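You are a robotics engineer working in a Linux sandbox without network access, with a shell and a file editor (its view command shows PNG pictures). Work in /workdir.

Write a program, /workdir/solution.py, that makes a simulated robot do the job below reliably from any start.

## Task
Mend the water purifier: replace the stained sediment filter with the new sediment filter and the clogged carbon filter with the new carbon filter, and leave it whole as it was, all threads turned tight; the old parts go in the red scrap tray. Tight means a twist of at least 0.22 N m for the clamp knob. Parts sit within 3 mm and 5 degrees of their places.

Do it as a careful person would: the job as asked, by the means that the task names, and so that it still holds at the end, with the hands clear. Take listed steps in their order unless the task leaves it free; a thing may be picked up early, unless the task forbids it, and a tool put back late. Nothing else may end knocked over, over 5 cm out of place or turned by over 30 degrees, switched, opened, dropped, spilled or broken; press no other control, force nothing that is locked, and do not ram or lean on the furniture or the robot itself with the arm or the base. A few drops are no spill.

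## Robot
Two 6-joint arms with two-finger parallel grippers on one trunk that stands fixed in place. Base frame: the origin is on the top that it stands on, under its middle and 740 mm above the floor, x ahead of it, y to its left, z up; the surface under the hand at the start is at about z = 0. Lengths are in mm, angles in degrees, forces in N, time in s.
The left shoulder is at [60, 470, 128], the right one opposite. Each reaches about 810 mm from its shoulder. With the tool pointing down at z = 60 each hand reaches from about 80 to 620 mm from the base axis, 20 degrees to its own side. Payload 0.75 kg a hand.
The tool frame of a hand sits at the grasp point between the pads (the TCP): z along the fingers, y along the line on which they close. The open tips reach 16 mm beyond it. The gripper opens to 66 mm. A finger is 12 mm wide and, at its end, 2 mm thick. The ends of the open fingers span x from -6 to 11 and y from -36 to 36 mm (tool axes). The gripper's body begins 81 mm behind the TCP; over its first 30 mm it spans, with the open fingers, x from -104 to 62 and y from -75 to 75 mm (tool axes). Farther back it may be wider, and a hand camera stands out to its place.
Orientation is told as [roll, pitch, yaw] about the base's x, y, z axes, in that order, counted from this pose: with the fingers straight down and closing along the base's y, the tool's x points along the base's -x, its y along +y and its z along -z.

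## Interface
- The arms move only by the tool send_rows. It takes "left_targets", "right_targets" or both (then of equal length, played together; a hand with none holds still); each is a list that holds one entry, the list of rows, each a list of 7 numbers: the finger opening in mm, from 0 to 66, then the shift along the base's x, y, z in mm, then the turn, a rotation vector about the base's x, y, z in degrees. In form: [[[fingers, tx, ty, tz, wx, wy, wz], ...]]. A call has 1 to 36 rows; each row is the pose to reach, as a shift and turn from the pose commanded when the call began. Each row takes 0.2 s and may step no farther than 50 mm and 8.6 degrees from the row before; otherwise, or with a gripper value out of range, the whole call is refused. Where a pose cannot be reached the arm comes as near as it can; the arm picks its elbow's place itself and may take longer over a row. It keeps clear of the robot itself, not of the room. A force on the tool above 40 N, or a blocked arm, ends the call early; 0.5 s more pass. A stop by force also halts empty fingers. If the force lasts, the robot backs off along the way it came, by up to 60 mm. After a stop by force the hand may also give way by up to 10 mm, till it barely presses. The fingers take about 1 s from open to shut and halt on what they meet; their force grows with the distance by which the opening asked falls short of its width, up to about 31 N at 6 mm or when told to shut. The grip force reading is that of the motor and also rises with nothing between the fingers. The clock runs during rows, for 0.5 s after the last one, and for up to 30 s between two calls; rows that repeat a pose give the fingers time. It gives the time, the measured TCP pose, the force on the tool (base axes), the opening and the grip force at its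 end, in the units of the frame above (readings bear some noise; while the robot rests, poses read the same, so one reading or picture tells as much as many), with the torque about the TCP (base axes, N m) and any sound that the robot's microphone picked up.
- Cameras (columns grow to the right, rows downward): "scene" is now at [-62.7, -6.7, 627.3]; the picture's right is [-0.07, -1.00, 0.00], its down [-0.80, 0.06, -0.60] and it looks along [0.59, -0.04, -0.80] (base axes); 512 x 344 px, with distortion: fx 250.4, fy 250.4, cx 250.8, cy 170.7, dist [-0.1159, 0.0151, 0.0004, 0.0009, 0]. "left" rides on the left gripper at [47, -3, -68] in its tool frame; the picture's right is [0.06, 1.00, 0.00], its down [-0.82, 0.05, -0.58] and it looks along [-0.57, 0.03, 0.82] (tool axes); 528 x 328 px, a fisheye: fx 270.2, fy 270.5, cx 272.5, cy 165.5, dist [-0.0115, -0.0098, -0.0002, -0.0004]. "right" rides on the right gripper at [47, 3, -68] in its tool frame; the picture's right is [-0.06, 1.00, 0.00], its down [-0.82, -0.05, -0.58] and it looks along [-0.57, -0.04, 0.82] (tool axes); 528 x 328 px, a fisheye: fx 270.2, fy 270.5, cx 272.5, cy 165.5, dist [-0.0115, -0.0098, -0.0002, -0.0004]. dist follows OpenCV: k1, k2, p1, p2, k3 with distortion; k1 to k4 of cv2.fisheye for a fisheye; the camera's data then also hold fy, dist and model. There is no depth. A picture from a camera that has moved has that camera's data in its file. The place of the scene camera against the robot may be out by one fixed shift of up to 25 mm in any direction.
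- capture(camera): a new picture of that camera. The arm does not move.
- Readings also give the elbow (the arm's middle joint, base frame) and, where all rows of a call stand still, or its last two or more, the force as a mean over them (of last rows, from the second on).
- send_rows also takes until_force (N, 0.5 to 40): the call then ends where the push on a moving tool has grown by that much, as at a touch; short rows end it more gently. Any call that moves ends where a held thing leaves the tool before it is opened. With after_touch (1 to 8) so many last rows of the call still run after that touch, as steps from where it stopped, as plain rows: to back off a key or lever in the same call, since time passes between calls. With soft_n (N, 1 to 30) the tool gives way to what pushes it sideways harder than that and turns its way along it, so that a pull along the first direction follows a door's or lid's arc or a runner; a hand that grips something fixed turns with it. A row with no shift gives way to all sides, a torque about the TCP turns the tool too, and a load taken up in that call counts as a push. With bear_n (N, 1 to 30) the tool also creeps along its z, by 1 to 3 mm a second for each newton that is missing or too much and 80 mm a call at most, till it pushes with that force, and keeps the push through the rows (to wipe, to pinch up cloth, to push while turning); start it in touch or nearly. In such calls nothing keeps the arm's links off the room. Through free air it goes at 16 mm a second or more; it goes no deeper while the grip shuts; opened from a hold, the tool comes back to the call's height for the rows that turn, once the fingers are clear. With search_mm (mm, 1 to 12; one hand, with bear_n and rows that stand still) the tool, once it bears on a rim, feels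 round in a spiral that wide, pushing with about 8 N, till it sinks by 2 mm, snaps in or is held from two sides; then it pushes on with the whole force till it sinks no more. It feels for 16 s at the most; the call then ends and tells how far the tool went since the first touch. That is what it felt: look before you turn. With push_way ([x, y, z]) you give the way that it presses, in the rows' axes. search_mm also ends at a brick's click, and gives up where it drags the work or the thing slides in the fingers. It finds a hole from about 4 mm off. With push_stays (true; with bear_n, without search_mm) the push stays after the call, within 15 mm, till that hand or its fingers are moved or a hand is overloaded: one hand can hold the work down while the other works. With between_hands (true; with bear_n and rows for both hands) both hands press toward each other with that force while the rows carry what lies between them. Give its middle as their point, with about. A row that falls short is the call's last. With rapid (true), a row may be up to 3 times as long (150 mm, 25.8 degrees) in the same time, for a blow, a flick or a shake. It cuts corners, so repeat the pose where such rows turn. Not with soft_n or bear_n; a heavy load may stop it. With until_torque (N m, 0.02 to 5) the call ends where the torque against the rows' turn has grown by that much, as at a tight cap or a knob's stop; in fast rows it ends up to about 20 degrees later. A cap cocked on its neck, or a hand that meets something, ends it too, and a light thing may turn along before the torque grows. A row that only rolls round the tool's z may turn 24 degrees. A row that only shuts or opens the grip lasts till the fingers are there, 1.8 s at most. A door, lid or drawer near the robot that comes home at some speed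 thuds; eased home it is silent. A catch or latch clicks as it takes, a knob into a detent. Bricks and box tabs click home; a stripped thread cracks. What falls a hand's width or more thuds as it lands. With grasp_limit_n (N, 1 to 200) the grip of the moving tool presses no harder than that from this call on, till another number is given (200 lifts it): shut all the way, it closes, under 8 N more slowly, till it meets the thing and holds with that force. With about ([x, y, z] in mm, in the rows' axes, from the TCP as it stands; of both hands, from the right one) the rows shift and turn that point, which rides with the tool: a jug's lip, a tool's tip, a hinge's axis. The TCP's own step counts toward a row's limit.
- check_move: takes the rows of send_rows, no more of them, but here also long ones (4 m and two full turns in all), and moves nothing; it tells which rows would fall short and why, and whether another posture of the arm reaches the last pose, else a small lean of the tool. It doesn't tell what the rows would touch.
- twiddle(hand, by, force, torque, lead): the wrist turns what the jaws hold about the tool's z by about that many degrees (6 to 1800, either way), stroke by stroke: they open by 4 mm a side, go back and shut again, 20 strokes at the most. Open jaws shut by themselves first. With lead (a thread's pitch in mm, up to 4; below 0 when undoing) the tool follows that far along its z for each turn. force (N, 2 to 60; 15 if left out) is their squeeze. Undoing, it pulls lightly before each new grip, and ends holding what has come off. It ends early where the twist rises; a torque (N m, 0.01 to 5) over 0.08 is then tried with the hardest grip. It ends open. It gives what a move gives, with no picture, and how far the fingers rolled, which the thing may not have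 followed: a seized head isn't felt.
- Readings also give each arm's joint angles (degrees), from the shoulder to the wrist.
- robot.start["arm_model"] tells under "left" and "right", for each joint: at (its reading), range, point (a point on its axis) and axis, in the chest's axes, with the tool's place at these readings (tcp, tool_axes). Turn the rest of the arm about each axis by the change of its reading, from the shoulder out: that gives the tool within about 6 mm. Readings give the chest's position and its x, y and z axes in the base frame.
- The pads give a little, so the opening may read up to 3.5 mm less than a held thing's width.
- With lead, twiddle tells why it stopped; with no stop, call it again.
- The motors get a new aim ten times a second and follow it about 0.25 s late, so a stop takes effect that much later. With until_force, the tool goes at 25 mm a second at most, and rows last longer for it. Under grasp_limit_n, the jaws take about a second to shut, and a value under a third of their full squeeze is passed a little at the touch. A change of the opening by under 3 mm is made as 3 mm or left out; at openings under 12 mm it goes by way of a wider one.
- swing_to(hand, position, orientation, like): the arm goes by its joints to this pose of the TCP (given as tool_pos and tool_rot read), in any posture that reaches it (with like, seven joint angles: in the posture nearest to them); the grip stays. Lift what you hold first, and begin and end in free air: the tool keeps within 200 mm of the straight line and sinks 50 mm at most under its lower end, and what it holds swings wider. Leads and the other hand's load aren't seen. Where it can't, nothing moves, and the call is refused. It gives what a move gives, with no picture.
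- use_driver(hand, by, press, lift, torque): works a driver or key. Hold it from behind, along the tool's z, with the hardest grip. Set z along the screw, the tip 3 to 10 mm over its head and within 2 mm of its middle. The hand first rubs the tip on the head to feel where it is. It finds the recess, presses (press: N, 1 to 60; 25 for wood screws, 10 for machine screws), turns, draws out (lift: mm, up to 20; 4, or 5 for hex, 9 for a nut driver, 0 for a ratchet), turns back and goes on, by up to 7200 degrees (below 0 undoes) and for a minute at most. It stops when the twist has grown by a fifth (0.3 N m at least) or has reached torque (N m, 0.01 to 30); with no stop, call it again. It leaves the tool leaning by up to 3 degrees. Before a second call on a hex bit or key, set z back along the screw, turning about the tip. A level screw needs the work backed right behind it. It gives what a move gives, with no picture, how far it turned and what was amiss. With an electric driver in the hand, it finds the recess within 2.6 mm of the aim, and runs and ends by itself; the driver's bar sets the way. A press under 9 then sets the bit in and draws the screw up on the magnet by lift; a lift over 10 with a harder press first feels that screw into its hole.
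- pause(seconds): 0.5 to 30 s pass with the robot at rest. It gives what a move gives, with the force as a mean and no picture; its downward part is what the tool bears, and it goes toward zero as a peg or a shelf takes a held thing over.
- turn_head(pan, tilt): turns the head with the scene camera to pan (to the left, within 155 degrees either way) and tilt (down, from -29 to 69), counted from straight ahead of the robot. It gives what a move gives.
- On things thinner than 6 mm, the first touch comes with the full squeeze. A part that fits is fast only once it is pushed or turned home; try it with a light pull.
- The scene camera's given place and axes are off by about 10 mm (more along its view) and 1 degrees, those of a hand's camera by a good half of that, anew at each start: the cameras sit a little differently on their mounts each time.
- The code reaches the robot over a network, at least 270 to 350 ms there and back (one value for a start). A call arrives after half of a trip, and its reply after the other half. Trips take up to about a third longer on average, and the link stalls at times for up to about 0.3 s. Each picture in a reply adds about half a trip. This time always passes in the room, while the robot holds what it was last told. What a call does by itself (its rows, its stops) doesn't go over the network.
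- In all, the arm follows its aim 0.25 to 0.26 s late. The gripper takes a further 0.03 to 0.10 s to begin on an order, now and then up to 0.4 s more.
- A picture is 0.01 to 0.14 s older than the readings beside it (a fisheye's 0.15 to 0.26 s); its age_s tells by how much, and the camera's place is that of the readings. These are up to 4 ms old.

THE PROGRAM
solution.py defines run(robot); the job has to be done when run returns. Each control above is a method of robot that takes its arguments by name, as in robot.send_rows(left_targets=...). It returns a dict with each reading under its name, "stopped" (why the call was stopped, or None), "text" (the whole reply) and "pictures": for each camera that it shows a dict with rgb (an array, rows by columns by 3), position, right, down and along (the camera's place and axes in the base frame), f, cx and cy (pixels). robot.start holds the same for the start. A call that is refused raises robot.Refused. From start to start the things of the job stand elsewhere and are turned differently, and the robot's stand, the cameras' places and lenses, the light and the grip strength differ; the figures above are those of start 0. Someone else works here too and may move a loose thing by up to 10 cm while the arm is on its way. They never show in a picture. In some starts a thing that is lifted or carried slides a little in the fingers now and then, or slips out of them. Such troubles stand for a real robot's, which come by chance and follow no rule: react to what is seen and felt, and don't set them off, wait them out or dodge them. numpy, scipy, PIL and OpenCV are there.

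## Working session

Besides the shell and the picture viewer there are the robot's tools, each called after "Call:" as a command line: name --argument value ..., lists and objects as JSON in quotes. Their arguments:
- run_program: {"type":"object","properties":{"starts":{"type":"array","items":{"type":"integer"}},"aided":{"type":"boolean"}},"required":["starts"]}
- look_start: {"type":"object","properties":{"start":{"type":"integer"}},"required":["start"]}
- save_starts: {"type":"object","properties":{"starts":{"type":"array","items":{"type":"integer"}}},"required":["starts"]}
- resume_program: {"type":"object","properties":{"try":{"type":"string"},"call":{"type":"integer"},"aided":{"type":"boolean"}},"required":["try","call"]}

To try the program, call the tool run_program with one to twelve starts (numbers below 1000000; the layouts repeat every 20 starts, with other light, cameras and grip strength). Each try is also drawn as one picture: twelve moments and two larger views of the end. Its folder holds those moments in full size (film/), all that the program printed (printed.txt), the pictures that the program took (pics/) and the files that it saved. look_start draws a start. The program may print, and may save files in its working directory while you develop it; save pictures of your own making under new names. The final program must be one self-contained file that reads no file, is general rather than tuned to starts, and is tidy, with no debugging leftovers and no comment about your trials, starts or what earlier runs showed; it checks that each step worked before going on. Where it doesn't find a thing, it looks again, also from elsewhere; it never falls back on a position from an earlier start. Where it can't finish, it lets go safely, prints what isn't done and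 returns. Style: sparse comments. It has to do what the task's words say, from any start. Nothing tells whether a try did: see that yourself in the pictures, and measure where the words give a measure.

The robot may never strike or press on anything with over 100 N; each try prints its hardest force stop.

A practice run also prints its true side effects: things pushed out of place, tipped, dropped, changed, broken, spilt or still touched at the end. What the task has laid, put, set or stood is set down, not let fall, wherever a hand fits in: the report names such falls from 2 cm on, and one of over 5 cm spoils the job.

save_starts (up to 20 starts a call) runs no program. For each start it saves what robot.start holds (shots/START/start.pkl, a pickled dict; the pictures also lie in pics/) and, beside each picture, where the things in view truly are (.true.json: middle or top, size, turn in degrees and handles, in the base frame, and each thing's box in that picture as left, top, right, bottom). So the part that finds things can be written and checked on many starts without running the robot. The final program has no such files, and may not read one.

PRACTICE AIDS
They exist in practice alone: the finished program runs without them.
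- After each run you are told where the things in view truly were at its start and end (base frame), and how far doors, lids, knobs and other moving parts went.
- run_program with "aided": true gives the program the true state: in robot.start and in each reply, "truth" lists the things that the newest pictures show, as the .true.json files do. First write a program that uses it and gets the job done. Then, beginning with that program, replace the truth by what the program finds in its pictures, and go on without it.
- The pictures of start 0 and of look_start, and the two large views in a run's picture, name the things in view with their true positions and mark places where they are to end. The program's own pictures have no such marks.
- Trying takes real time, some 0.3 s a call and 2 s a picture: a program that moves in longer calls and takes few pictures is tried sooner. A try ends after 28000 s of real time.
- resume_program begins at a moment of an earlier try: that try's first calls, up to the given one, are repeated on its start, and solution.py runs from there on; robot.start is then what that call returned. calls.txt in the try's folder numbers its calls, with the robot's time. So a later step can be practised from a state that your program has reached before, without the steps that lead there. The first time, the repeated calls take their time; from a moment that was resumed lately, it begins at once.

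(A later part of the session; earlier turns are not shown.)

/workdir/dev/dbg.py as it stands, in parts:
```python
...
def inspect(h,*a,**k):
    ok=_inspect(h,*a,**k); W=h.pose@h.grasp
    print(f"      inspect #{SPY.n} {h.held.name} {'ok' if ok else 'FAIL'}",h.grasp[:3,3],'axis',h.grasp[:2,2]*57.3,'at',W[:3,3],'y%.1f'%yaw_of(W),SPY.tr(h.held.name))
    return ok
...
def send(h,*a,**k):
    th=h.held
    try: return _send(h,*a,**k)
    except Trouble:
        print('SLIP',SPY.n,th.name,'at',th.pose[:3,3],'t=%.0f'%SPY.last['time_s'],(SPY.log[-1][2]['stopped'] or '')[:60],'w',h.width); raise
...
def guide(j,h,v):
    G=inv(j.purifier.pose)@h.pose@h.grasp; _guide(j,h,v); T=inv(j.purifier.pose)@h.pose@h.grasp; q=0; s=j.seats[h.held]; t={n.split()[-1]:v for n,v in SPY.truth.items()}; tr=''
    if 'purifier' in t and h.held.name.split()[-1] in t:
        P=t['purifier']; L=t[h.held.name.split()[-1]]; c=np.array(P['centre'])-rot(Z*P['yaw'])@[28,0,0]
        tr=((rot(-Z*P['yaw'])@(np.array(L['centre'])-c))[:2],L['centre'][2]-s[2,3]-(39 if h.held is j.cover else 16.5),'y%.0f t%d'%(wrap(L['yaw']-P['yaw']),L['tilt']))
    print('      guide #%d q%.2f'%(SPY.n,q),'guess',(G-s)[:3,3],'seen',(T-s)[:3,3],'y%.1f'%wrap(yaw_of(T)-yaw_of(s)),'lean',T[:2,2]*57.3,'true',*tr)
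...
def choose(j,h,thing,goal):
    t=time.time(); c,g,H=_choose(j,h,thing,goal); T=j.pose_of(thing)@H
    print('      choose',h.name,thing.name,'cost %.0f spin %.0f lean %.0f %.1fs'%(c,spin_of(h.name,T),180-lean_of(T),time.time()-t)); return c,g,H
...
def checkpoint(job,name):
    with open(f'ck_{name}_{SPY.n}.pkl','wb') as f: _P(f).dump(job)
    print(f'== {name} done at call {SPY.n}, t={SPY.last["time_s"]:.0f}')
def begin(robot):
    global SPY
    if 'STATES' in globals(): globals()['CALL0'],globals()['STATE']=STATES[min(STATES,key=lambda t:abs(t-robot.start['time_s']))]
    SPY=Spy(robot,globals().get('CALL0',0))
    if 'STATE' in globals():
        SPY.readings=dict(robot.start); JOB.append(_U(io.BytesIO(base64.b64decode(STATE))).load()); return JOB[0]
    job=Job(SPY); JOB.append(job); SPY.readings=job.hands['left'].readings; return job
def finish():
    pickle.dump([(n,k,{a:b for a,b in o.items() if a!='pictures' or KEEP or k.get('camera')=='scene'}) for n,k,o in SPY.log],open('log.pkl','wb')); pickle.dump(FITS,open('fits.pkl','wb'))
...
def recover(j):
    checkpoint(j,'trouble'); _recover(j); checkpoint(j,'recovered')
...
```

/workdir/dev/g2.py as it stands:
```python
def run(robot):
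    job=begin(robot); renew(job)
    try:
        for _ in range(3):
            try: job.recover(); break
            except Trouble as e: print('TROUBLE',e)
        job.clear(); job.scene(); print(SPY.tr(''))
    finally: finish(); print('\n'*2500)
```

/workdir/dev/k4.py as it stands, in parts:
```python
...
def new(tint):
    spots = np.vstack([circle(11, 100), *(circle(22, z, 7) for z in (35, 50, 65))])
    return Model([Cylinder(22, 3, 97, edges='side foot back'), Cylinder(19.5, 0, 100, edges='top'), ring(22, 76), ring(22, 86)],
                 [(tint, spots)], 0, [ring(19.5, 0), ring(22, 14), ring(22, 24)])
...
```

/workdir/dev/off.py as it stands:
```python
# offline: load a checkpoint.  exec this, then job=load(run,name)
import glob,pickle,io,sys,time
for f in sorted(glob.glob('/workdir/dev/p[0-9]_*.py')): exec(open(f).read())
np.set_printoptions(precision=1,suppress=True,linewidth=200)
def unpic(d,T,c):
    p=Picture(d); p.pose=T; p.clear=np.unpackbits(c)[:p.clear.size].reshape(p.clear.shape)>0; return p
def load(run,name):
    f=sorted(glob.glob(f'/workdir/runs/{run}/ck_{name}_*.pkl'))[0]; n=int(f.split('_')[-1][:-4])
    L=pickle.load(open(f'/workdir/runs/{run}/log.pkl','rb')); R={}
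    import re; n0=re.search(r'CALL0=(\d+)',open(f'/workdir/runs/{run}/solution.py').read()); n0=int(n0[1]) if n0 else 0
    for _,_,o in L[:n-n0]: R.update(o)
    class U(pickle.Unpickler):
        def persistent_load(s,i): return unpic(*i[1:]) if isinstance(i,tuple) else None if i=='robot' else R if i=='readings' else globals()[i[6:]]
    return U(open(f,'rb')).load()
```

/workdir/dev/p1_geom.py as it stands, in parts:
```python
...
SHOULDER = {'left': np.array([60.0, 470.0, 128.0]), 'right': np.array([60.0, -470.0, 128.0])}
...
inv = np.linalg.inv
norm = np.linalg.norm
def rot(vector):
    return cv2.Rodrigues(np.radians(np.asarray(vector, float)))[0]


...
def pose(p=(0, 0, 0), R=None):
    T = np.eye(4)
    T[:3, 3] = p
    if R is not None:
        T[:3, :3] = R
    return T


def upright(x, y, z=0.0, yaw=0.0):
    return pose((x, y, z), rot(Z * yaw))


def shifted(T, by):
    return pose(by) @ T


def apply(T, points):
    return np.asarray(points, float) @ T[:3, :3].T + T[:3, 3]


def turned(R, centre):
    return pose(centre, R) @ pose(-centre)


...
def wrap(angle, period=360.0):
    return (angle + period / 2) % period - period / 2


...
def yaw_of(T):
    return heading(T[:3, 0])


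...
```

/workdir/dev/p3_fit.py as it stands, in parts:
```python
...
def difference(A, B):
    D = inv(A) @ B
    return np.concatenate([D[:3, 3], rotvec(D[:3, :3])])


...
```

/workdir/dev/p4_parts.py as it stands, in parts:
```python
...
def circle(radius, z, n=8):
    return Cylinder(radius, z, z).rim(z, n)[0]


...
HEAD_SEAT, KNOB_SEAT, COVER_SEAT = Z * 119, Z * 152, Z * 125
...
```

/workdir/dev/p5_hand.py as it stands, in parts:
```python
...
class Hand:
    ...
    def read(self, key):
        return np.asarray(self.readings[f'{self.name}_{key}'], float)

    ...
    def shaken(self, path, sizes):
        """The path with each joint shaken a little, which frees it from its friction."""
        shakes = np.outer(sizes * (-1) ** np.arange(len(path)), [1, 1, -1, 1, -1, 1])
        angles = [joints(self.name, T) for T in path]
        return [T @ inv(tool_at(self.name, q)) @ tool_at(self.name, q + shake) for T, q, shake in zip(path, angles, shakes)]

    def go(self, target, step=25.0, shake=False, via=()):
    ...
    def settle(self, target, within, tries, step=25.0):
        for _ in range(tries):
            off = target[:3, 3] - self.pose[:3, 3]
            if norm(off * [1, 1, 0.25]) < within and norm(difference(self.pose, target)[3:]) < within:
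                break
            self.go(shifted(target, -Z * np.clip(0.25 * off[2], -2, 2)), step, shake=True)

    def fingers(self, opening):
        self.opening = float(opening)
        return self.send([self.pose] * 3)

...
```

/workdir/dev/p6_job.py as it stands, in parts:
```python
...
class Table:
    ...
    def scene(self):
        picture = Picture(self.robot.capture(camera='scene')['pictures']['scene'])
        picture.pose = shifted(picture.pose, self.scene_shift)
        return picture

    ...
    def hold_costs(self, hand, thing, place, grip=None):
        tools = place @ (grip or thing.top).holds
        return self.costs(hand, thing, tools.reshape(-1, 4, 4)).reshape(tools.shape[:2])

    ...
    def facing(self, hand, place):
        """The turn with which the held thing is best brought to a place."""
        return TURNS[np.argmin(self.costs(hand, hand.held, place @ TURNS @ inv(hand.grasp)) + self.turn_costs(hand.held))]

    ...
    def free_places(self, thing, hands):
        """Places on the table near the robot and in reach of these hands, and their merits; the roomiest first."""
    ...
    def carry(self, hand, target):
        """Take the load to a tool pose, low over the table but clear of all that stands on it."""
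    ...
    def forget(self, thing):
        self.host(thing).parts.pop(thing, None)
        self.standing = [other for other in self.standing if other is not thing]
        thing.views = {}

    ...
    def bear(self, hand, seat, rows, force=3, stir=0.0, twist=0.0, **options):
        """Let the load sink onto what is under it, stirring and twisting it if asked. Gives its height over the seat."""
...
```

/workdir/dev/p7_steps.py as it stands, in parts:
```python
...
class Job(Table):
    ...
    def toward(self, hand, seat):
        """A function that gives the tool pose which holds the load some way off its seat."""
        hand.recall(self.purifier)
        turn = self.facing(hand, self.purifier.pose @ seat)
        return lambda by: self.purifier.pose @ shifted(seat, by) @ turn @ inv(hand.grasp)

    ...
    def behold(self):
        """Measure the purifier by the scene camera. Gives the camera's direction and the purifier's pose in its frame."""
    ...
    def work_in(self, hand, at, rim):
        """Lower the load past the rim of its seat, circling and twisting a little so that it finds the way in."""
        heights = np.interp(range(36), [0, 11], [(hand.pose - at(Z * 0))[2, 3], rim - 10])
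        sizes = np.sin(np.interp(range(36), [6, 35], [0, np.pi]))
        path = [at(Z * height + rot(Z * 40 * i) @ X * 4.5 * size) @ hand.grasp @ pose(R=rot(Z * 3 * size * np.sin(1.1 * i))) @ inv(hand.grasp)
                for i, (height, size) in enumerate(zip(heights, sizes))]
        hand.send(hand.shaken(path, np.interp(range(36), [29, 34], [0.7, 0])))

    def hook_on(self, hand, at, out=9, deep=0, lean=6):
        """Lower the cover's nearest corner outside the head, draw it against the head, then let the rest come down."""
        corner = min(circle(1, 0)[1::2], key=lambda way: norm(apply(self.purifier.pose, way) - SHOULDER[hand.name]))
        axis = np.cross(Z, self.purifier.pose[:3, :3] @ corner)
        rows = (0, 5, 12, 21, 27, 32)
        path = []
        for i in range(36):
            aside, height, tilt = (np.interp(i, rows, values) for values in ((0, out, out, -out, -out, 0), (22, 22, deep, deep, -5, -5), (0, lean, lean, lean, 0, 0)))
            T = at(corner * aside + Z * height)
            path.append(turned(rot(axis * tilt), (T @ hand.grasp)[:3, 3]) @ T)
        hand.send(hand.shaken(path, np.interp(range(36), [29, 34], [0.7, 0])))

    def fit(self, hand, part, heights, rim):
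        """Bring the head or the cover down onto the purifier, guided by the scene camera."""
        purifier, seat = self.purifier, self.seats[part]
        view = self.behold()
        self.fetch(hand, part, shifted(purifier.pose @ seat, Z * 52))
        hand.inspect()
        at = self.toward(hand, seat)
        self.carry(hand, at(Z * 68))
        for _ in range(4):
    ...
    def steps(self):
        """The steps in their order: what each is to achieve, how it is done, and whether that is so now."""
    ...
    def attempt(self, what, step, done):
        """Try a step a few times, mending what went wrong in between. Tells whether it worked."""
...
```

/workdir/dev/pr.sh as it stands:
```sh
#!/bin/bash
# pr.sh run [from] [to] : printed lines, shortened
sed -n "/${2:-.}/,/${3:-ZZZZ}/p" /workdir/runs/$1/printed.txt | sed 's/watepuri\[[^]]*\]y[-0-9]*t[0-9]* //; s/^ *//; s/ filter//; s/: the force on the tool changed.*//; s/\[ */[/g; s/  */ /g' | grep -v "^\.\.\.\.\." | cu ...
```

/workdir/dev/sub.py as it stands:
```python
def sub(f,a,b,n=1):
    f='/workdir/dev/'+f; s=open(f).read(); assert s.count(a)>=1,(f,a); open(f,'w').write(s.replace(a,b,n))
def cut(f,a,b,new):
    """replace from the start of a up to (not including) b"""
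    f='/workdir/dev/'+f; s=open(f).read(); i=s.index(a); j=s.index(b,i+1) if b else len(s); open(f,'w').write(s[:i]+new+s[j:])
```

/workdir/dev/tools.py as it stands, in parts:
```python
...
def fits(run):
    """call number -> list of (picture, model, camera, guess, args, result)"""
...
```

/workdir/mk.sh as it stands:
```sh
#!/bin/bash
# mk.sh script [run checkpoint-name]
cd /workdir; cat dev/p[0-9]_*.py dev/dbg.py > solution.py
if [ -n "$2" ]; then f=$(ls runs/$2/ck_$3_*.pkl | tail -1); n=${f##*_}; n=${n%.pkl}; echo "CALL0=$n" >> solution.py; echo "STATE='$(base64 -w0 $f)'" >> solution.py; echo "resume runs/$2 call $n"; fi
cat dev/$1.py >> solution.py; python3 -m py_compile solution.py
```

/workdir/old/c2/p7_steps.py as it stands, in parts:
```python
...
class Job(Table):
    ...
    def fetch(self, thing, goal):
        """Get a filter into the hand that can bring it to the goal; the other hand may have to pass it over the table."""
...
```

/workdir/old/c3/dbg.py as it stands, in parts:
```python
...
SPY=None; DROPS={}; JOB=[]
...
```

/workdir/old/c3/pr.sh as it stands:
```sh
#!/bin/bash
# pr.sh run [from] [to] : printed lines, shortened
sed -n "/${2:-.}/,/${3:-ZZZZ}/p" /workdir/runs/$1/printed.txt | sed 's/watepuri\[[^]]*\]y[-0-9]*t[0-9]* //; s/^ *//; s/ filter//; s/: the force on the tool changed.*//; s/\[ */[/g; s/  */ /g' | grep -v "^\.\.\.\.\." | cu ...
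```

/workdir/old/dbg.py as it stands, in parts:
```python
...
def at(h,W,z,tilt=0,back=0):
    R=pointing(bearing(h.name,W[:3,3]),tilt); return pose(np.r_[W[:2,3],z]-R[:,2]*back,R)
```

```bash
cd /workdir; for s in 76 65 78; do echo $s; W=190 dev/pr.sh 071_start$s | grep -E "RESULT|STOP|SLIP|Error"; done
```

```text
76
RESULT (9, 0, 6) [0. 0.] bear 1.0 lean 1.4 i 2.1 0.5 Z 0.0 tilt 0 [344.0, 50.0] -100.0 F [6.1 8.6 6. ]
RESULT (12, -3, 8) [0. 0.] bear 2.5 lean 1.4 i 3.0 0.7 Z 1.0 tilt 0 [344.0, 50.0] -100.0 F [2.2 3.9 2.4]
RESULT (9, 0, 6) [1.3 4.8] bear 4.7 lean 1.2 i 4.5 0.9 Z 3.0 tilt 2 [344.0, 50.0] -100.0 F [0.1 -0.3 4.4]
RESULT (12, -3, 8) [1.3 4.8] bear 6.7 lean 2.2 i 7.2 4.0 Z 5.0 tilt 4 [344.0, 50.0] -100.0 F [4.1 10.8 8.7]
RESULT (9, 0, 6) [-3.5 3.5] bear 5.0 lean 1.5 i 5.2 1.2 Z 3.0 tilt 2 [344.0, 50.0] -100.0 F [5.2 8.4 3.7]
RESULT (12, -3, 8) [-3.5 3.5] bear 6.1 lean 1.8 i 6.7 2.3 Z 4.0 tilt 4 [344.0, 50.0] -100.0 F [5.2 8.4 4.8]
RESULT (9, 0, 6) [-4.8 -1.3] bear 2.0 lean 1.8 i 2.5 0.6 Z 1.0 tilt 1 [344.0, 50.0] -100.0 F [3. 4.4 2.1]
RESULT (12, -3, 8) [-4.8 -1.3] bear 2.6 lean 1.8 i 3.3 0.1 Z 1.0 tilt 1 [344.0, 50.0] -100.0 F [10.1 15.6 4.3]
RESULT (9, 0, 6) [-1.3 -4.8] bear 10.7 lean 1.9 i 9.8 0.2 Z 9.0 tilt 1 [344.0, 50.0] -100.0 F [3.6 5.6 4.4]
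RESULT (12, -3, 8) [-1.3 -4.8] bear 10.0 lean 2.0 i 8.6 3.4 Z 8.0 tilt 3 [344.0, 50.0] -100.0 F [3.1 4. 2. ]
RESULT (9, 0, 6) [3.5 -3.5] bear 13.7 lean 2.5 i 9.6 2.2 Z 8.0 tilt 3 [344.0, 50.0] -100.0 F [4.9 5.9 5.5]
65
RESULT (9, 0, 6) [0. 0.] bear 1.1 lean 1.1 i 1.0 0.5 Z 1.0 tilt 1 [365.0, 1.0] -130.0 F [5. 7.8 4.9]
RESULT (12, -3, 8) [0. 0.] bear 0.0 lean 0.9 i -0.0 0.8 Z 0.0 tilt 0 [365.0, 1.0] -130.0 F [5.9 8.6 4.7]
RESULT (9, 0, 6) [1.3 4.8] bear 4.7 lean 2.0 i 4.5 3.5 Z 5.0 tilt 4 [365.0, 1.0] -130.0 F [6.6 8.6 5.7]
RESULT (12, -3, 8) [1.3 4.8] bear 3.6 lean 2.2 i 4.0 2.3 Z 4.0 tilt 4 [365.0, 1.0] -130.0 F [3.8 7.3 7.8]
RESULT (9, 0, 6) [-3.5 3.5] bear 3.0 lean 1.1 i 3.2 1.5 Z 4.0 tilt 2 [365.0, 1.0] -130.0 F [0.8 0.4 3.5]
RESULT (12, -3, 8) [-3.5 3.5] bear 3.5 lean 1.5 i 4.1 2.1 Z 5.0 tilt 4 [365.0, 1.0] -130.0 F [4.4 6.7 3.4]
RESULT (9, 0, 6) [-4.8 -1.3] bear 0.1 lean 0.9 i 0.3 0.9 Z 1.0 tilt 1 [365.0, 1.0] -130.0 F [5.2 7.6 5.3]
RESULT (12, -3, 8) [-4.8 -1.3] bear 1.2 lean 1.2 i -0.1 0.5 Z 1.0 tilt 1 [365.0, 1.0] -130.0 F [4.4 5.3 2.9]
RESULT (9, 0, 6) [-1.3 -4.8] bear 1.0 lean 1.4 i -0.0 1.1 Z 1.0 tilt 1 [365.0, 1.0] -130.0 F [8.3 11.1 4.9]
RESULT (12, -3, 8) [-1.3 -4.8] bear 1.8 lean 1.8 i 0.8 2.0 Z 2.0 tilt 2 [365.0, 1.0] -130.0 F [8.4 13.3 4. ]
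RESULT (9, 0, 6) [3.5 -3.5] bear -0.4 lean 1.7 i -0.5 1.8 Z 2.0 tilt 2 [365.0, 1.0] -130.0 F [6. 10.5 2.4]
RESULT (12, -3, 8) [3.5 -3.5] bear -1.6 lean 1.6 i -1.7 0.8 Z 1.0 tilt 0 [365.0, 1.0] -130.0 F [7.8 13.4 5.6]
RESULT (9, 0, 6) [4.8 1.3] bear 6.0 lean 2.0 i 5.8 1.8 Z 8.0 tilt 1 [365.0, 1.0] -130.0 F [0.7 -0.9 -1.1]
RESULT (12, -3, 8) [4.8 1.3] bear -2.4 lean 0.6 i -2.2 0.9 Z 0.0 tilt 0 [365.0, 1.0] -130.0 F [4.1 8.6 3.3]
78
RESULT (9, 0, 6) [0. 0.] bear -0.5 lean 1.1 i 0.1 0.6 Z 0.0 tilt 0 [339.0, -10.0] -78.0 F [4.8 6.6 3.1]
RESULT (12, -3, 8) [0. 0.] bear -0.4 lean 1.3 i 0.3 1.2 Z 1.0 tilt 1 [339.0, -10.0] -78.0 F [1.8 4.2 2.2]
RESULT (9, 0, 6) [1.3 4.8] bear 6.5 lean 1.9 i 6.8 2.0 Z 8.0 tilt 5 [339.0, -10.0] -78.0 F [4.3 6.9 3.1]
RESULT (12, -3, 8) [1.3 4.8] bear 2.2 lean 1.4 i 3.9 3.1 Z 4.0 tilt 4 [339.0, -10.0] -78.0 F [1.8 3.5 1.4]
RESULT (9, 0, 6) [-3.5 3.5] bear 0.6 lean 1.1 i 1.5 2.6 Z 2.0 tilt 2 [339.0, -10.0] -78.0 F [4.6 5.6 4. ]
RESULT (12, -3, 8) [-3.5 3.5] bear -0.6 lean 1.1 i 0.7 1.5 Z 2.0 tilt 1 [338.0, -10.0] -78.0 F [6.2 7.4 3.6]
RESULT (9, 0, 6) [-4.8 -1.3] bear -1.6 lean 1.3 i -1.1 0.2 Z 0.0 tilt 0 [338.0, -10.0] -78.0 F [5.5 7.9 3.2]
RESULT (12, -3, 8) [-4.8 -1.3] bear -0.3 lean 2.2 i -0.1 1.4 Z 2.0 tilt 1 [338.0, -10.0] -78.0 F [7.3 11.3 3.1]
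RESULT (9, 0, 6) [-1.3 -4.8] bear -0.6 lean 2.1 i -0.6 0.9 Z 1.0 tilt 1 [338.0, -10.0] -78.0 F [9.8 16.9 5.3]
RESULT (12, -3, 8) [-1.3 -4.8] bear -1.9 lean 1.4 i -1.7 0.8 Z 1.0 tilt 1 [338.0, -10.0] -78.0 F [10.9 19.6 4.9]
RESULT (9, 0, 6) [3.5 -3.5] bear 7.2 lean 0.7 i 7.3 0.5 Z 11.0 tilt 0 [338.0, -10.0] -78.0 F [6.7 12.7 1. ]
RESULT (12, -3, 8) [3.5 -3.5] bear 4.9 lean 0.6 i 4.9 1.4 Z 9.0 tilt 1 [338.0, -10.0] -78.0 F [7.2 12.6 6. ]
RESULT (9, 0, 6) [4.8 1.3] bear 4.5 lean 1.2 i 4.5 1.1 Z 9.0 tilt 1 [338.0, -10.0] -78.0 F [5.9 10.2 6.6]
RESULT (12, -3, 8) [4.8 1.3] bear 4.5 lean 0.5 i 4.6 0.9 Z 9.0 tilt 1 [338.0, -10.0] -78.0 F [5.9 8.2 3.3]
```

```bash
cd /workdir; cat > dev/h2.py <<'E'
def run(robot):
    job=begin(robot)
    try:
        hand,part,purifier=job.far,job.cover,job.purifier; seat=job.seats[part]
        held=hand.held; hand.held=None; P=purifier.pose
        view=job.gaze,inv(job.before.pose)@P
        import pickle
        view=job.gaze,VIEW; hand.held=held
        turn=job.facing(hand,purifier.pose@seat); at=lambda by: purifier.pose@shifted(seat,by)@turn@inv(hand.grasp)
        def tell(tag):
            job.scene(); t=SPY.truth; C=t['purifier cover']; Pu=t['water purifier']; c=np.array(Pu['centre'])-rot(Z*Pu['yaw'])@[28,0,0]
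            yaw=Pu['yaw']+90*round((yaw_of(purifier.pose)-Pu['yaw'])/90); E=inv(purifier.pose)@hand.pose@hand.grasp
            foot=rot(-Z*yaw)@(np.array(C['centre'])-c)-E[:3,2]*39
            print('T',tag,'est',E[:3,3]-seat[:3,3],'lean',E[:2,2]*57.3,'| true foot',foot[:2],'Z',C['centre'][2]-164,'tilt',C['tilt'],'yaw',wrap(C['yaw']-yaw,90),'F',hand.read('contact_force'))
        for off in (np.array([1.3,4.8,0]),np.array([3.5,-3.5,0])):
            hand.inspect(); job.guide(hand,view)
            at2=lambda by: at(by+off)
            for _ in range(3):
                hand.settle(at2(Z*24),0.8,2,step=8); job.guide(hand,view)
                o=difference(at2(Z*24)@hand.grasp,hand.pose@hand.grasp)
                if norm(o[:2])<1.8 and norm(o[3:])<1.5: break
            corner = min(circle(1, 0)[1::2], key=lambda way: norm(apply(purifier.pose, way) - SHOULDER[hand.name])); print('T corner',corner,'off',off)
            axis = np.cross(Z, purifier.pose[:3, :3] @ corner)
            tell('start')
            K=np.array([(0,24,0),(10,24,6),(10,0,6),(-10,0,6),(-10,-5,0),(0,-5,0)],float)
            for a,b in zip(K,K[1:]):
                path=[]
                for s in [*np.linspace(0,1,7)[1:],1,1]:
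                    aside,height,tilt=a+(b-a)*s; T=at2(corner*aside+Z*height); path.append(turned(rot(axis*tilt),(T@hand.grasp)[:3,3])@T)
                hand.send(hand.shaken(path,np.array([.7]*6+[.3,0]))); tell(str(b))
            hand.go(at(Z*34),7)
    finally: finish(); print('\n'*2500)
E
python3 - <<'E'
exec(open('/workdir/dev/tools.py').read())
import re
F=fits('071_start78'); n=[int(x) for x in re.findall(r'spot #(\d+) purifier',open('/workdir/runs/071_start78/printed.txt').read())][-1]
s=open('/workdir/dev/h2.py').read(); open('/workdir/dev/h2.py','w').write('VIEW=np.array(%r)\n'%F[n][-1][5][0].tolist()+s)
E
./mk.sh h2 071_start78 over
```

```text
resume runs/071_start78 call 56
```

Call:
resume_program --try "runs/071_start78" --call 56 --aided true

```text
start 78: the program ran to its end; ended at 203 s after 34 calls; force stops 0; side effects: wp cover is still touched; picture: runs/072_start78/film.png
truly, at the start (base frame, mm): water purifier middle [339.0, -10.0, 83.0], turned -78.0 degrees; new sediment filter middle [297.0, 296.0, 54.0], turned -18.0 degrees; new carbon filter middle [316.0, 218.0, 54.0], turned -97.0 degrees; purifier cover middle [333.0, 17.0, 164.0], turned -78.0 degrees; stained sediment filter middle [287.0, 46.0, 76.0], turned -78.0 degrees; clogged carbon filter middle [304.0, -28.0, 76.0], turned -78.0 degrees; scrap top [278.0, -268.0, 4.0], turned -82.0 degrees; red scrap tray middle [278.0, -268.0, 15.0], turned -82.0 degrees; purple spares tray middle [320.0, 254.0, 7.0], turned -97.0 degrees; purifier leaflet middle [567.0, 14.0, 133.0], turned -93.0 degrees
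truly, at the end (base frame, mm): water purifier middle [341.0, -10.0, 83.0], turned -77.0 degrees; new sediment filter middle [297.0, 296.0, 54.0], turned -18.0 degrees; new carbon filter middle [316.0, 218.0, 54.0], turned -97.0 degrees; filter head middle [335.0, 17.0, 135.0], turned -77.0 degrees; purifier cover middle [334.0, 13.0, 187.0], turned -78.0 degrees; stained sediment filter middle [289.0, 45.0, 76.0], turned -77.0 degrees; clogged carbon filter middle [306.0, -29.0, 76.0], turned -77.0 degrees; scrap top [278.0, -268.0, 4.0], turned -82.0 degrees; purifier leaflet middle [567.0, 14.0, 133.0], turned -93.0 degrees; purple spares tray middle [320.0, 254.0, 7.0], turned -97.0 degrees; blue shorts middle [461.0, 478.0, 34.0], its own corners (two of the hem, then the upper outer ends) [[471.0, 524.0, 1.0], [342.0, 515.0, 1.0], [343.0, 411.0, 6.0], [491.0, 385.0, 2.0]], the middle of its top edge [385.0, 458.0, 1.0], 18% lying open; red scrap tray middle [278.0, -268.0, 15.0], turned -82.0 degrees
```

```bash
cd /workdir; W=190 dev/pr.sh 072_start78 | grep -E "^T |STOP|SLIP|Error"
```

```text
T corner [-0.7 -0.7 0. ] off [1.3 4.8 0. ]
T start est [1.9 6.2 18.5] lean [0.3 0.2] | true foot [-0.2 5.6] Z 18.0 tilt 0 yaw 0.0 F [4.2 9.9 0.3]
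T [10. 24. 6.] est [-3.3 -3.3 27.9] lean [-4.6 -4.4] | true foot [-4.7 -3.9] Z 27.0 tilt 6 yaw 0.0 F [2.5 4.8 -1.3]
T [10. 0. 6.] est [-5. -1.7 9.9] lean [-5.3 -4.9] | true foot [-7.9 -1.8] Z 9.0 tilt 6 yaw 1.0 F [2.5 6.2 5.4]
T [-10. 0. 6.] est [5.4 7.8 2.1] lean [-3.8 -4.5] | true foot [1.8 4.9] Z 2.0 tilt 2 yaw 0.0 F [-0.9 -2.5 2.9]
T [-10. -5. 0.] est [5.5 9. 4.1] lean [-0. 0.2] | true foot [1.6 5.3] Z 5.0 tilt 4 yaw 0.0 F [-10.7 -19.1 7. ]
T [0. -5. 0.] est [5.5 5.2 1.2] lean [-0.6 -0.8] | true foot [1.3 3.1] Z 3.0 tilt 3 yaw 0.0 F [-4.9 -7.1 15.3]
T corner [-0.7 -0.7 0. ] off [3.5 -3.5 0. ]
T start est [4.1 -1.9 23.4] lean [-0.1 -0.3] | true foot [1. -1.3] Z 25.0 tilt 1 yaw -1.0 F [1.3 3.7 -0.5]
T [10. 24. 6.] est [-1.3 -12.3 25.3] lean [-4.4 -4.1] | true foot [-4.1 -11.3] Z 26.0 tilt 7 yaw 0.0 F [3.9 7.6 -0.5]
T [10. 0. 6.] est [-4.1 -9.3 7.9] lean [-4.9 -5.1] | true foot [-7.3 -8.7] Z 8.0 tilt 8 yaw 0.0 F [0.1 3.7 0.5]
T [-10. 0. 6.] est [7.9 2.5 0.7] lean [-4. -4.3] | true foot [1.8 1.8] Z 1.0 tilt 1 yaw 0.0 F [-5.1 -7.2 -3.1]
T [-10. -5. 0.] est [5.6 2.1 0.7] lean [0.2 0.1] | true foot [1.5 1.3] Z 2.0 tilt 1 yaw 0.0 F [-10.5 -15.8 3.3]
T [0. -5. 0.] est [7. 2. -0.4] lean [-0.7 -0.9] | true foot [1.2 2.2] Z 1.0 tilt 1 yaw 0.0 F [-3.2 -1.8 7.8]
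```

```bash
cd /workdir; cat > /tmp/e.py <<'E'
exec(open('/workdir/dev/sub.py').read())
cut('p7_steps.py',"    def hook_on(","    def fit(self, hand",'''    def hook_on(self, hand, at, out=10, deep=0, lean=6):
        """Lower the cover's nearest corner outside the head and draw it against the head, so that the rest comes down."""
        corner = min(circle(1, 0)[1::2], key=lambda way: norm(apply(self.purifier.pose, way) - SHOULDER[hand.name]))
        axis = np.cross(Z, self.purifier.pose[:3, :3] @ corner)
        path = []
        for i in range(36):
            T = at(corner * np.interp(i, (-1, 4, 15, 28), (0, out, out, -out)) + Z * np.interp(i, (5, 13), (24, deep)))
            path.append(turned(rot(axis * np.interp(i, (-1, 5), (0, lean))), (T @ hand.grasp)[:3, 3]) @ T)
        hand.send(hand.shaken(path, np.interp(range(36), [30, 34], [0.7, 0])))

''')
E
python3 /tmp/e.py
cat > dev/h1.py <<'E'
def run(robot):
    job=begin(robot); rng=np.random.default_rng(1)
    try:
        job.attempt(*next(job.steps())); job.far=job.near
        job.attempt(*list(job.steps())[1])
        hand,part,purifier=job.near,job.cover,job.purifier; seat=job.seats[part]
        for _ in range(3):
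            try:
                view=job.behold(); job.fetch(hand,part,shifted(purifier.pose@seat,Z*52)); hand.inspect()
                at=job.toward(hand,seat); job.carry(hand,at(Z*68)); break
            except Trouble as e: print('TROUBLE',e); job.recover()
        checkpoint(job,'over'); grasp=hand.grasp
        for k in range(21):
            par=[None,(10,0,6),(10,-4,4)][k%3]; off=rot(Z*(60*(k//3)+15))@X*5*(k>2)
            hand.inspect(); job.guide(hand,view)
            at2=lambda by: at(by+off)
            for _ in range(3):
                hand.settle(at2(Z*24),0.8,2,step=8); job.guide(hand,view)
                o=difference(at2(Z*24)@hand.grasp,hand.pose@hand.grasp)
                if norm(o[:2])<1.8 and norm(o[3:])<1.5: break
            if par: job.hook_on(hand,at2,*par); b=(hand.pose@hand.grasp)[2,3]-125
            else: job.work_in(hand,at2,7); b=job.bear(hand,purifier.pose@seat,5)
            job.scene(); t=SPY.truth; z0=t['purifier cover']['centre'][2]-164,t['purifier cover']['tilt']
            hand.held=None; hand.fingers(54)
            job.scene(); t=SPY.truth; print('RESULT',par,off[:2],'bear %.1f'%b,z0,'Z',t['purifier cover']['centre'][2]-164,'tilt',t['purifier cover']['tilt'],t['water purifier']['centre'][:2],t['water purifier']['yaw'])
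            hand.grasp=grasp; hand.settle(at(Z*1),1,3,step=6); hand.fingers(0); hand.held=part
            hand.go(at(Z*34),7)
    finally: finish(); print('.'*2500)
E
sed -i "s/print('\\\\n'\*2500)/print('.'*2500)/" dev/dbg.py dev/g2.py; grep -n "2500" dev/dbg.py dev/g2.py; ./mk.sh h1
```

```text
dev/dbg.py:142:    finally: finish(); print('.'*2500)
dev/g2.py:8:    finally: finish(); print('.'*2500)
```

Call:
run_program --starts '[76,65,78]' --aided true

```text
start 76: the program crashed; ended at 714 s after 269 calls; force stops 0; side effects: none; picture: runs/073_start76/film.png
truly, at the start (base frame, mm): water purifier middle [344.0, 50.0, 83.0], turned -100.0 degrees; new sediment filter middle [325.0, 331.0, 54.0], turned 121.0 degrees; new carbon filter middle [328.0, 254.0, 54.0], turned -108.0 degrees; membrane filter middle [379.0, 33.0, 76.0], turned -100.0 degrees; purifier cover middle [349.0, 77.0, 164.0], turned -100.0 degrees; stained sediment filter middle [318.0, 121.0, 76.0], turned -100.0 degrees; clogged carbon filter middle [304.0, 47.0, 76.0], turned -100.0 degrees; scrap top [317.0, -307.0, 4.0], turned -104.0 degrees; purple spares tray middle [340.0, 288.0, 7.0], turned -108.0 degrees; purifier leaflet middle [569.0, -23.0, 133.0], turned -88.0 degrees; red scrap tray middle [317.0, -307.0, 15.0], turned -104.0 degrees
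truly, at the end (base frame, mm): water purifier middle [343.0, 50.0, 83.0], turned -101.0 degrees; new sediment filter middle [325.0, 331.0, 54.0], turned 121.0 degrees; new carbon filter middle [328.0, 254.0, 54.0], turned -108.0 degrees; membrane filter middle [378.0, 33.0, 76.0], turned -101.0 degrees; purifier cover middle [348.0, 78.0, 164.0], turned -101.0 degrees; stained sediment filter middle [317.0, 121.0, 76.0], turned -101.0 degrees; clogged carbon filter middle [303.0, 47.0, 76.0], turned -101.0 degrees; scrap top [317.0, -307.0, 4.0], turned -104.0 degrees; purifier leaflet middle [569.0, -23.0, 133.0], turned -88.0 degrees; purple spares tray middle [340.0, 288.0, 7.0], turned -108.0 degrees; red scrap tray middle [317.0, -307.0, 15.0], turned -104.0 degrees
.............................................................................................................................................................................................................................................................................................................................................................................................................................................................................................................................................................................................................................................................................................................................................................................................................................................................................................................................................................................................................................................................................................................................................................................................................................................................................................................................................................................................................................................................................................................................................................................................................................................................................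............................................................................................................................................................................
Traceback (most recent call last):
  File "solution.py", line 2034, in run
    hand.go(at(Z*34),7)
    ~~~~~~~^^^^^^^^^^^^
  File "solution.py", line 883, in go
    if self.send(path[:36])['stopped']:
       ~~~~~~~~~^^^^^^^^^^^
  File "solution.py", line 1917, in send
    try: return _send(h,*a,**k)
                ~~~~~^^^^^^^^^^
  File "solution.py", line 855, in send
    raise Trouble(f'the {thing.name} slipped out of the fingers')
<run_path>.Trouble: the cover slipped out of the fingers

start 65: the program crashed; ended at 629 s after 249 calls; force stops 0; side effects: none; picture: runs/073_start65/film.png
truly, at the start (base frame, mm): water purifier middle [365.0, 1.0, 83.0], turned -130.0 degrees; new sediment filter middle [360.0, 324.0, 54.0], turned -86.0 degrees; new carbon filter middle [365.0, 252.0, 54.0], turned -86.0 degrees; membrane filter middle [388.0, -32.0, 76.0], turned -130.0 degrees; purifier cover middle [383.0, 22.0, 164.0], turned -130.0 degrees; stained sediment filter middle [378.0, 75.0, 76.0], turned -130.0 degrees; clogged carbon filter middle [329.0, 17.0, 76.0], turned -130.0 degrees; scrap top [407.0, -240.0, 4.0], turned -77.0 degrees; purple spares tray middle [363.0, 288.0, 7.0], turned -86.0 degrees; red scrap tray middle [407.0, -240.0, 15.0], turned -77.0 degrees; purifier leaflet middle [616.0, 23.0, 133.0], turned -88.0 degrees
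truly, at the end (base frame, mm): water purifier middle [365.0, 1.0, 83.0], turned -130.0 degrees; new sediment filter middle [360.0, 324.0, 54.0], turned -86.0 degrees; new carbon filter middle [365.0, 252.0, 54.0], turned -86.0 degrees; membrane filter middle [387.0, -32.0, 76.0], turned -130.0 degrees; mineral filter middle [436.0, 26.0, 76.0], turned -130.0 degrees; filter head middle [382.0, 22.0, 135.0], turned -130.0 degrees; purifier cover middle [370.0, 33.0, 168.0], turned -130.0 degrees; stained sediment filter middle [378.0, 75.0, 76.0], turned -130.0 degrees; clogged carbon filter middle [329.0, 17.0, 76.0], turned -130.0 degrees; scrap top [407.0, -240.0, 4.0], turned -77.0 degrees; purifier leaflet middle [616.0, 23.0, 133.0], turned -88.0 degrees; red scrap tray middle [407.0, -240.0, 15.0], turned -77.0 degrees; purple spares tray middle [363.0, 288.0, 7.0], turned -86.0 degrees
.................................................................................................................................................................................................................................................................................................................................................................................................................................................................................................................................................................................................................................................................................................................................................................................................................................................................................................................................................................................................................................................................................................................................................................................................................................................................................................................................................................................................................................................................................................................................................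.....................................................................................................................................................
Traceback (most recent call last):
  File "solution.py", line 2029, in run
    else: job.work_in(hand,at2,7); b=job.bear(hand,purifier.pose@seat,5)
          ~~~~~~~~~~~^^^^^^^^^^^^
  File "solution.py", line 1700, in work_in
    hand.send(hand.shaken(path, np.interp(range(36), [29, 34], [0.7, 0])))
    ~~~~~~~~~^^^^^^^^^^^^^^^^^^^^^^^^^^^^^^^^^^^^^^^^^^^^^^^^^^^^^^^^^^^^^
  File "solution.py", line 1917, in send
    try: return _send(h,*a,**k)
                ~~~~~^^^^^^^^^^
  File "solution.py", line 855, in send
    raise Trouble(f'the {thing.name} slipped out of the fingers')
<run_path>.Trouble: the cover slipped out of the fingers

start 78: the program crashed; ended at 653 s after 256 calls; force stops 0; side effects: none; picture: runs/073_start78/film.png
truly, at the start (base frame, mm): water purifier middle [339.0, -10.0, 83.0], turned -78.0 degrees; new sediment filter middle [297.0, 296.0, 54.0], turned -18.0 degrees; new carbon filter middle [316.0, 218.0, 54.0], turned -97.0 degrees; purifier cover middle [333.0, 17.0, 164.0], turned -78.0 degrees; stained sediment filter middle [287.0, 46.0, 76.0], turned -78.0 degrees; clogged carbon filter middle [304.0, -28.0, 76.0], turned -78.0 degrees; scrap top [278.0, -268.0, 4.0], turned -82.0 degrees; red scrap tray middle [278.0, -268.0, 15.0], turned -82.0 degrees; purple spares tray middle [320.0, 254.0, 7.0], turned -97.0 degrees; purifier leaflet middle [567.0, 14.0, 133.0], turned -93.0 degrees
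truly, at the end (base frame, mm): water purifier middle [339.0, -10.0, 83.0], turned -78.0 degrees; new sediment filter middle [297.0, 296.0, 54.0], turned -18.0 degrees; new carbon filter middle [316.0, 218.0, 54.0], turned -97.0 degrees; filter head middle [333.0, 17.0, 135.0], turned -77.0 degrees; purifier cover middle [338.0, -9.0, 173.0], turned -96.0 degrees; stained sediment filter middle [287.0, 46.0, 76.0], turned -78.0 degrees; clogged carbon filter middle [304.0, -28.0, 76.0], turned -78.0 degrees; scrap top [278.0, -268.0, 4.0], turned -82.0 degrees; purifier leaflet middle [567.0, 14.0, 133.0], turned -93.0 degrees; purple spares tray middle [320.0, 254.0, 7.0], turned -97.0 degrees; red scrap tray middle [278.0, -268.0, 15.0], turned -82.0 degrees
.........................................................................................................................................................................................................................................................................................................................................................................................................................................................................................................................................................................................................................................................................................................................................................................................................................................................................................................................................................................................................................................................................................................................................................................................................................................................................................................................................................................................................................................................................................................................................................................................................................................................................................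................................................................................................................................................................
Traceback (most recent call last):
  File "solution.py", line 2034, in run
    hand.go(at(Z*34),7)
    ~~~~~~~^^^^^^^^^^^^
  File "solution.py", line 883, in go
    if self.send(path[:36])['stopped']:
       ~~~~~~~~~^^^^^^^^^^^
  File "solution.py", line 1917, in send
    try: return _send(h,*a,**k)
                ~~~~~^^^^^^^^^^
  File "solution.py", line 855, in send
    raise Trouble(f'the {thing.name} slipped out of the fingers')
<run_path>.Trouble: the cover slipped out of the fingers
```

```bash
cd /workdir; for s in 76 65 78; do echo $s; W=190 dev/pr.sh 073_start$s | grep -E "RESULT|STOP|SLIP|Error|choose"; done
```

```text
76
choose left cover cost 7 spin -0 lean 4 1.2s
STOP 26 stopped in row 6 (left hand): the held thing left the tool; the commanded pose is now the measured one
SLIP 26 cover at [342.9 68.2 152.2] t=58 stopped in row 6 (left hand): the held thing left the tool; w 0.0
choose left cover cost 9 spin 17 lean 8 0.7s
choose left cover cost 438 spin 58 lean 136 0.1s
choose right cover cost 18 spin 22 lean 27 0.6s
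choose right cover cost 427 spin -83 lean 136 0.1s
choose left cover cost 9 spin 17 lean 8 0.6s
choose left cover cost 7 spin -10 lean 4 0.6s
choose left cover cost 7 spin -9 lean 4 0.5s
RESULT None [0. 0.] bear -1.8 (0.0, 0) Z 0.0 tilt 0 [344.0, 50.0] -100.0
RESULT (10, 0, 6) [0. 0.] bear 3.0 (5.0, 3) Z 0.0 tilt 0 [344.0, 50.0] -100.0
RESULT (10, -4, 4) [0. 0.] bear 1.7 (4.0, 2) Z 0.0 tilt 0 [344.0, 50.0] -100.0
RESULT None [1.3 4.8] bear 3.1 (5.0, 4) Z 4.0 tilt 4 [344.0, 50.0] -100.0
RESULT (10, 0, 6) [1.3 4.8] bear 5.6 (7.0, 3) Z 0.0 tilt 0 [344.0, 50.0] -100.0
RESULT (10, -4, 4) [1.3 4.8] bear 5.4 (7.0, 2) Z 0.0 tilt 0 [344.0, 50.0] -100.0
RESULT None [-3.5 3.5] bear -0.0 (2.0, 1) Z 0.0 tilt 0 [343.0, 50.0] -101.0
RESULT (10, 0, 6) [-3.5 3.5] bear 10.6 (4.0, 4) Z 4.0 tilt 4 [343.0, 50.0] -101.0
RESULT (10, -4, 4) [-3.5 3.5] bear 3.4 (5.0, 3) Z 0.0 tilt 0 [343.0, 50.0] -101.0
RESULT None [-4.8 -1.3] bear 0.7 (3.0, 2) Z 0.0 tilt 0 [343.0, 50.0] -101.0
RESULT (10, 0, 6) [-4.8 -1.3] bear 7.1 (9.0, 5) Z 0.0 tilt 0 [343.0, 50.0] -101.0
RESULT (10, -4, 4) [-4.8 -1.3] bear 2.9 (5.0, 2) Z 0.0 tilt 0 [343.0, 50.0] -101.0
RESULT None [-1.3 -4.8] bear -1.5 (0.0, 0) Z 0.0 tilt 0 [343.0, 50.0] -101.0
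STOP 269 stopped in row 8 (left hand): the held thing left the tool; the commanded pose is now the measured one
SLIP 269 cover at [339. 74.5 159.5] t=714 stopped in row 8 (left hand): the held thing left the tool; w 0.0
65
choose left cover cost 11 spin 2 lean 12 1.1s
choose left cover cost 8 spin 6 lean 20 0.5s
choose left cover cost 8 spin 7 lean 20 0.7s
RESULT None [0. 0.] bear -0.3 (0.0, 0) Z 0.0 tilt 0 [365.0, 1.0] -130.0
RESULT (10, 0, 6) [0. 0.] bear 3.2 (3.0, 3) Z 0.0 tilt 0 [365.0, 1.0] -130.0
RESULT (10, -4, 4) [0. 0.] bear 4.0 (5.0, 2) Z 0.0 tilt 0 [365.0, 1.0] -130.0
RESULT None [1.3 4.8] bear 3.1 (5.0, 4) Z 4.0 tilt 4 [365.0, 1.0] -130.0
RESULT (10, 0, 6) [1.3 4.8] bear 5.7 (7.0, 4) Z 4.0 tilt 4 [365.0, 1.0] -130.0
RESULT (10, -4, 4) [1.3 4.8] bear 3.6 (5.0, 3) Z 4.0 tilt 4 [365.0, 1.0] -130.0
RESULT None [-3.5 3.5] bear 0.9 (3.0, 2) Z 0.0 tilt 0 [365.0, 1.0] -130.0
RESULT (10, 0, 6) [-3.5 3.5] bear 6.5 (8.0, 4) Z 4.0 tilt 4 [365.0, 1.0] -130.0
RESULT (10, -4, 4) [-3.5 3.5] bear 5.9 (8.0, 2) Z 4.0 tilt 4 [365.0, 1.0] -130.0
RESULT None [-4.8 -1.3] bear 2.3 (4.0, 4) Z 4.0 tilt 4 [365.0, 1.0] -130.0
RESULT (10, 0, 6) [-4.8 -1.3] bear 6.8 (10.0, 4) Z 4.0 tilt 4 [365.0, 1.0] -130.0
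RESULT (10, -4, 4) [-4.8 -1.3] bear 4.6 (8.0, 2) Z 4.0 tilt 4 [365.0, 1.0] -130.0
STOP 249 stopped in row 29 (left hand): the held thing left the tool; the commanded pose is now the measured one
SLIP 249 cover at [367.7 9.2 129.9] t=629 stopped in row 29 (left hand): the held thing left the tool; w 0.0
78
choose left cover cost 8 spin -18 lean 12 1.0s
choose left cover cost 10 spin 26 lean 20 0.9s
choose left cover cost 10 spin 27 lean 20 1.0s
RESULT None [0. 0.] bear 1.1 (0.0, 0) Z 0.0 tilt 0 [339.0, -10.0] -78.0
RESULT (10, 0, 6) [0. 0.] bear 4.9 (4.0, 3) Z 0.0 tilt 0 [339.0, -10.0] -78.0
RESULT (10, -4, 4) [0. 0.] bear 2.1 (2.0, 2) Z 0.0 tilt 0 [339.0, -10.0] -78.0
RESULT None [1.3 4.8] bear 0.2 (1.0, 1) Z 0.0 tilt 0 [339.0, -10.0] -78.0
RESULT (10, 0, 6) [1.3 4.8] bear 6.5 (8.0, 5) Z 0.0 tilt 0 [339.0, -10.0] -78.0
RESULT (10, -4, 4) [1.3 4.8] bear 4.5 (6.0, 4) Z 0.0 tilt 0 [339.0, -10.0] -78.0
RESULT None [-3.5 3.5] bear 5.9 (9.0, 1) Z 6.0 tilt 15 [339.0, -10.0] -78.0
RESULT (10, 0, 6) [-3.5 3.5] bear 6.7 (11.0, 7) Z 9.0 tilt 5 [339.0, -10.0] -78.0
RESULT (10, -4, 4) [-3.5 3.5] bear 3.3 (9.0, 6) Z 4.0 tilt 4 [339.0, -10.0] -78.0
RESULT None [-4.8 -1.3] bear -0.6 (4.0, 4) Z 4.0 tilt 4 [339.0, -10.0] -78.0
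RESULT (10, 0, 6) [-4.8 -1.3] bear 8.3 (10.0, 6) Z 4.0 tilt 4 [339.0, -10.0] -78.0
RESULT (10, -4, 4) [-4.8 -1.3] bear 1.1 (5.0, 3) Z 4.0 tilt 4 [339.0, -10.0] -78.0
RESULT None [-1.3 -4.8] bear 5.0 (9.0, 2) Z 8.0 tilt 6 [339.0, -10.0] -78.0
RESULT (10, 0, 6) [-1.3 -4.8] bear 1.9 (8.0, 6) Z 4.0 tilt 4 [339.0, -10.0] -78.0
STOP 256 stopped in row 6 (left hand): the held thing left the tool; the commanded pose is now the measured one
SLIP 256 cover at [328.9 10.9 152.8] t=653 stopped in row 6 (left hand): the held thing left the tool; w 0.0
```

```bash
cd /workdir; ls shots | tr '\n' ' '; ls shots/0 shots/0/pics; cat > /tmp/e.py <<'E'
exec(open('/workdir/dev/sub.py').read())
cut('p7_steps.py',"    def hook_on(","    def fit(self, hand","")
E
python3 /tmp/e.py; cat > dev/lay.py <<'E'
exec(open('/workdir/dev/off.py').read())
import json
def layout(s):
    start=pickle.load(open(f'/workdir/shots/{s}/start.pkl','rb'))
    class R: pass
    R.start=start; job=Job(R); t={}
    for f in glob.glob(f'/workdir/shots/{s}/pics/*.true.json'):
        J=json.load(open(f)); J=J if isinstance(J,list) else J.get('things',J)
        t.update({x['name']:x for x in J})
    P=t['water purifier']; c=np.array(P['centre'])-rot(Z*P['yaw'])@[28,0,0]; job.purifier.pose=upright(*c[:2],0,P['yaw'])
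    for th,n,z in ((job.scrap,'red scrap tray',0),(job.spares,'purple spares tray',0),*((f,f.name,4) for f in job.new.values())):
        th.pose=upright(*t[n]['centre'][:2],z,t[n]['yaw'])
    job.near,job.far=sorted(job.hands.values(),key=lambda h:norm(job.purifier.pose[:3,3]-SHOULDER[h.name])); job.surveyed=True
    return job
if __name__=='__main__':
  for s in range(20):
    job=layout(s); out=[]
    job.head.pose=job.free_places(job.head,[job.near])[0][0]; job.reserved=[job.head]
    for th in (job.cover,job.knob):
        pl,m=job.free_places(th,[job.near]); th.pose=pl[0]; job.forget(th); job.standing.append(th); out.append(f'{th.name[-5:]} {pl[0][:2,3].round()} m{m[0]:.0f}')
    job.reserved=[]; pl,m=job.free_places(job.head,[job.near]); job.head.pose=pl[0]; job.forget(job.head); job.standing.append(job.head)
    out.append(f'head {pl[0][:2,3].round()} m{m[0]:.0f}')
    pl,m=job.free_places(job.new['carbon'],[job.near,job.far]); out.append(f'relay {pl[0][:2,3].round()} m{m[0]:.0f}')
    seat=job.purifier.pose@pose(COVER_SEAT+Z*52)
    print(s,job.near.name[0],job.purifier.pose[:2,3].round(),'spares',job.spares.pose[:2,3].round(),*out,'cost %.0f far %.0f'%(job.choose(job.near,job.cover,seat)[0],job.hold_costs(job.far,job.cover,seat).min()))
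E
python3 dev/lay.py | sed 's/\[ */[/g; s/\. */ /g; s/  */ /g'
```

```text
0 1 10 11 12 13 14 15 16 17 18 19 2 3 4 5 6 7 8 9 shots/0:
pics
start.pkl

shots/0/pics:
000_left.json
000_left.png
000_left.true.json
000_right.json
000_right.png
000_right.true.json
000_scene.json
000_scene.png
000_scene.true.json
0 r [264 -93 ] spares [300 253 ] cover [130 110 ] m28 knob [90 -80 ] m45 head [20 -230 ] m51 relay [310 90 ] m26 cost 9 far 13
1 r [241 -6 ] spares [346 303 ] cover [60 140 ] m7 knob [180 -200 ] m62 head [20 -220 ] m52 relay [100 -110 ] m10 cost 11 far 5
2 r [229 -71 ] spares [330 185 ] cover [110 130 ] m17 knob [200 -270 ] m61 head [20 -230 ] m51 relay [250 80 ] m5 cost 11 far 10
3 l [356 23 ] spares [373 291 ] cover [140 -130 ] m35 knob [140 70 ] m64 head [20 230 ] m53 relay [190 20 ] m25 cost 14 far 11
4 l [285 84 ] spares [283 296 ] cover [140 -70 ] m14 knob [150 190 ] m38 head [20 230 ] m44 relay [100 110 ] m28 cost 3 far 13
5 l [383 22 ] spares [363 288 ] cover [150 -110 ] m39 knob [120 80 ] m63 head [20 230 ] m53 relay [200 50 ] m40 cost 13 far 13
6 l [268 1 ] spares [391 291 ] cover [200 220 ] m29 knob [90 -110 ] m59 head [20 180 ] m34 relay [20 -140 ] m12 cost 10 far 5
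7 r [267 -41 ] spares [379 253 ] cover [90 140 ] m20 knob [200 -240 ] m62 head [20 -230 ] m53 relay [100 -110 ] m14 cost 11 far 8
8 l [210 17 ] spares [359 292 ] cover [50 -140 ] m-1 knob [210 220 ] m60 head [20 230 ] m52 relay [80 130 ] m5 cost 11 far 5
9 r [303 -10 ] spares [360 287 ] cover [210 -260 ] m35 knob [120 -80 ] m63 head [20 -220 ] m44 relay [110 100 ] m59 cost 9 far 8
10 r [230 -16 ] spares [315 252 ] cover [70 140 ] m12 knob [190 -230 ] m62 head [20 -230 ] m53 relay [90 -110 ] m12 cost 12 far 5
11 r [280 -51 ] spares [386 296 ] cover [130 130 ] m29 knob [200 -270 ] m63 head [20 -230 ] m54 relay [100 -110 ] m20 cost 6 far 10
12 r [214 -25 ] spares [358 285 ] cover [70 140 ] m12 knob [190 -260 ] m62 head [20 -230 ] m52 relay [90 -130 ] m8 cost 13 far 7
13 l [216 30 ] spares [386 240 ] cover [210 250 ] m10 knob [330 400 ] m56 head [20 230 ] m44 relay [60 -140 ] m54 cost 3 far 7
14 l [294 16 ] spares [382 302 ] cover [200 260 ] m25 knob [100 -100 ] m61 head [20 210 ] m34 relay [130 80 ] m40 cost 8 far 8
15 l [341 25 ] spares [386 243 ] cover [140 -130 ] m35 knob [120 80 ] m63 head [20 230 ] m53 relay [170 30 ] m25 cost 12 far 10
16 l [349 78 ] spares [340 288 ] cover [170 -90 ] m43 knob [110 80 ] m60 head [20 230 ] m52 relay [20 -140 ] m20 cost 9 far 15
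17 r [301 -67 ] spares [337 248 ] cover [140 120 ] m37 knob [180 -230 ] m62 head [20 -200 ] m52 relay [120 -90 ] m24 cost 9 far 13
18 l [333 17 ] spares [320 254 ] cover [120 -120 ] m22 knob [130 70 ] m63 head [20 230 ] m53 relay [190 120 ] m22 cost 12 far 10
19 r [331 -51 ] spares [338 298 ] cover [150 110 ] m39 knob [190 -220 ] m62 head [20 -210 ] m53 relay [130 -80 ] m44 cost 8 far 13
```

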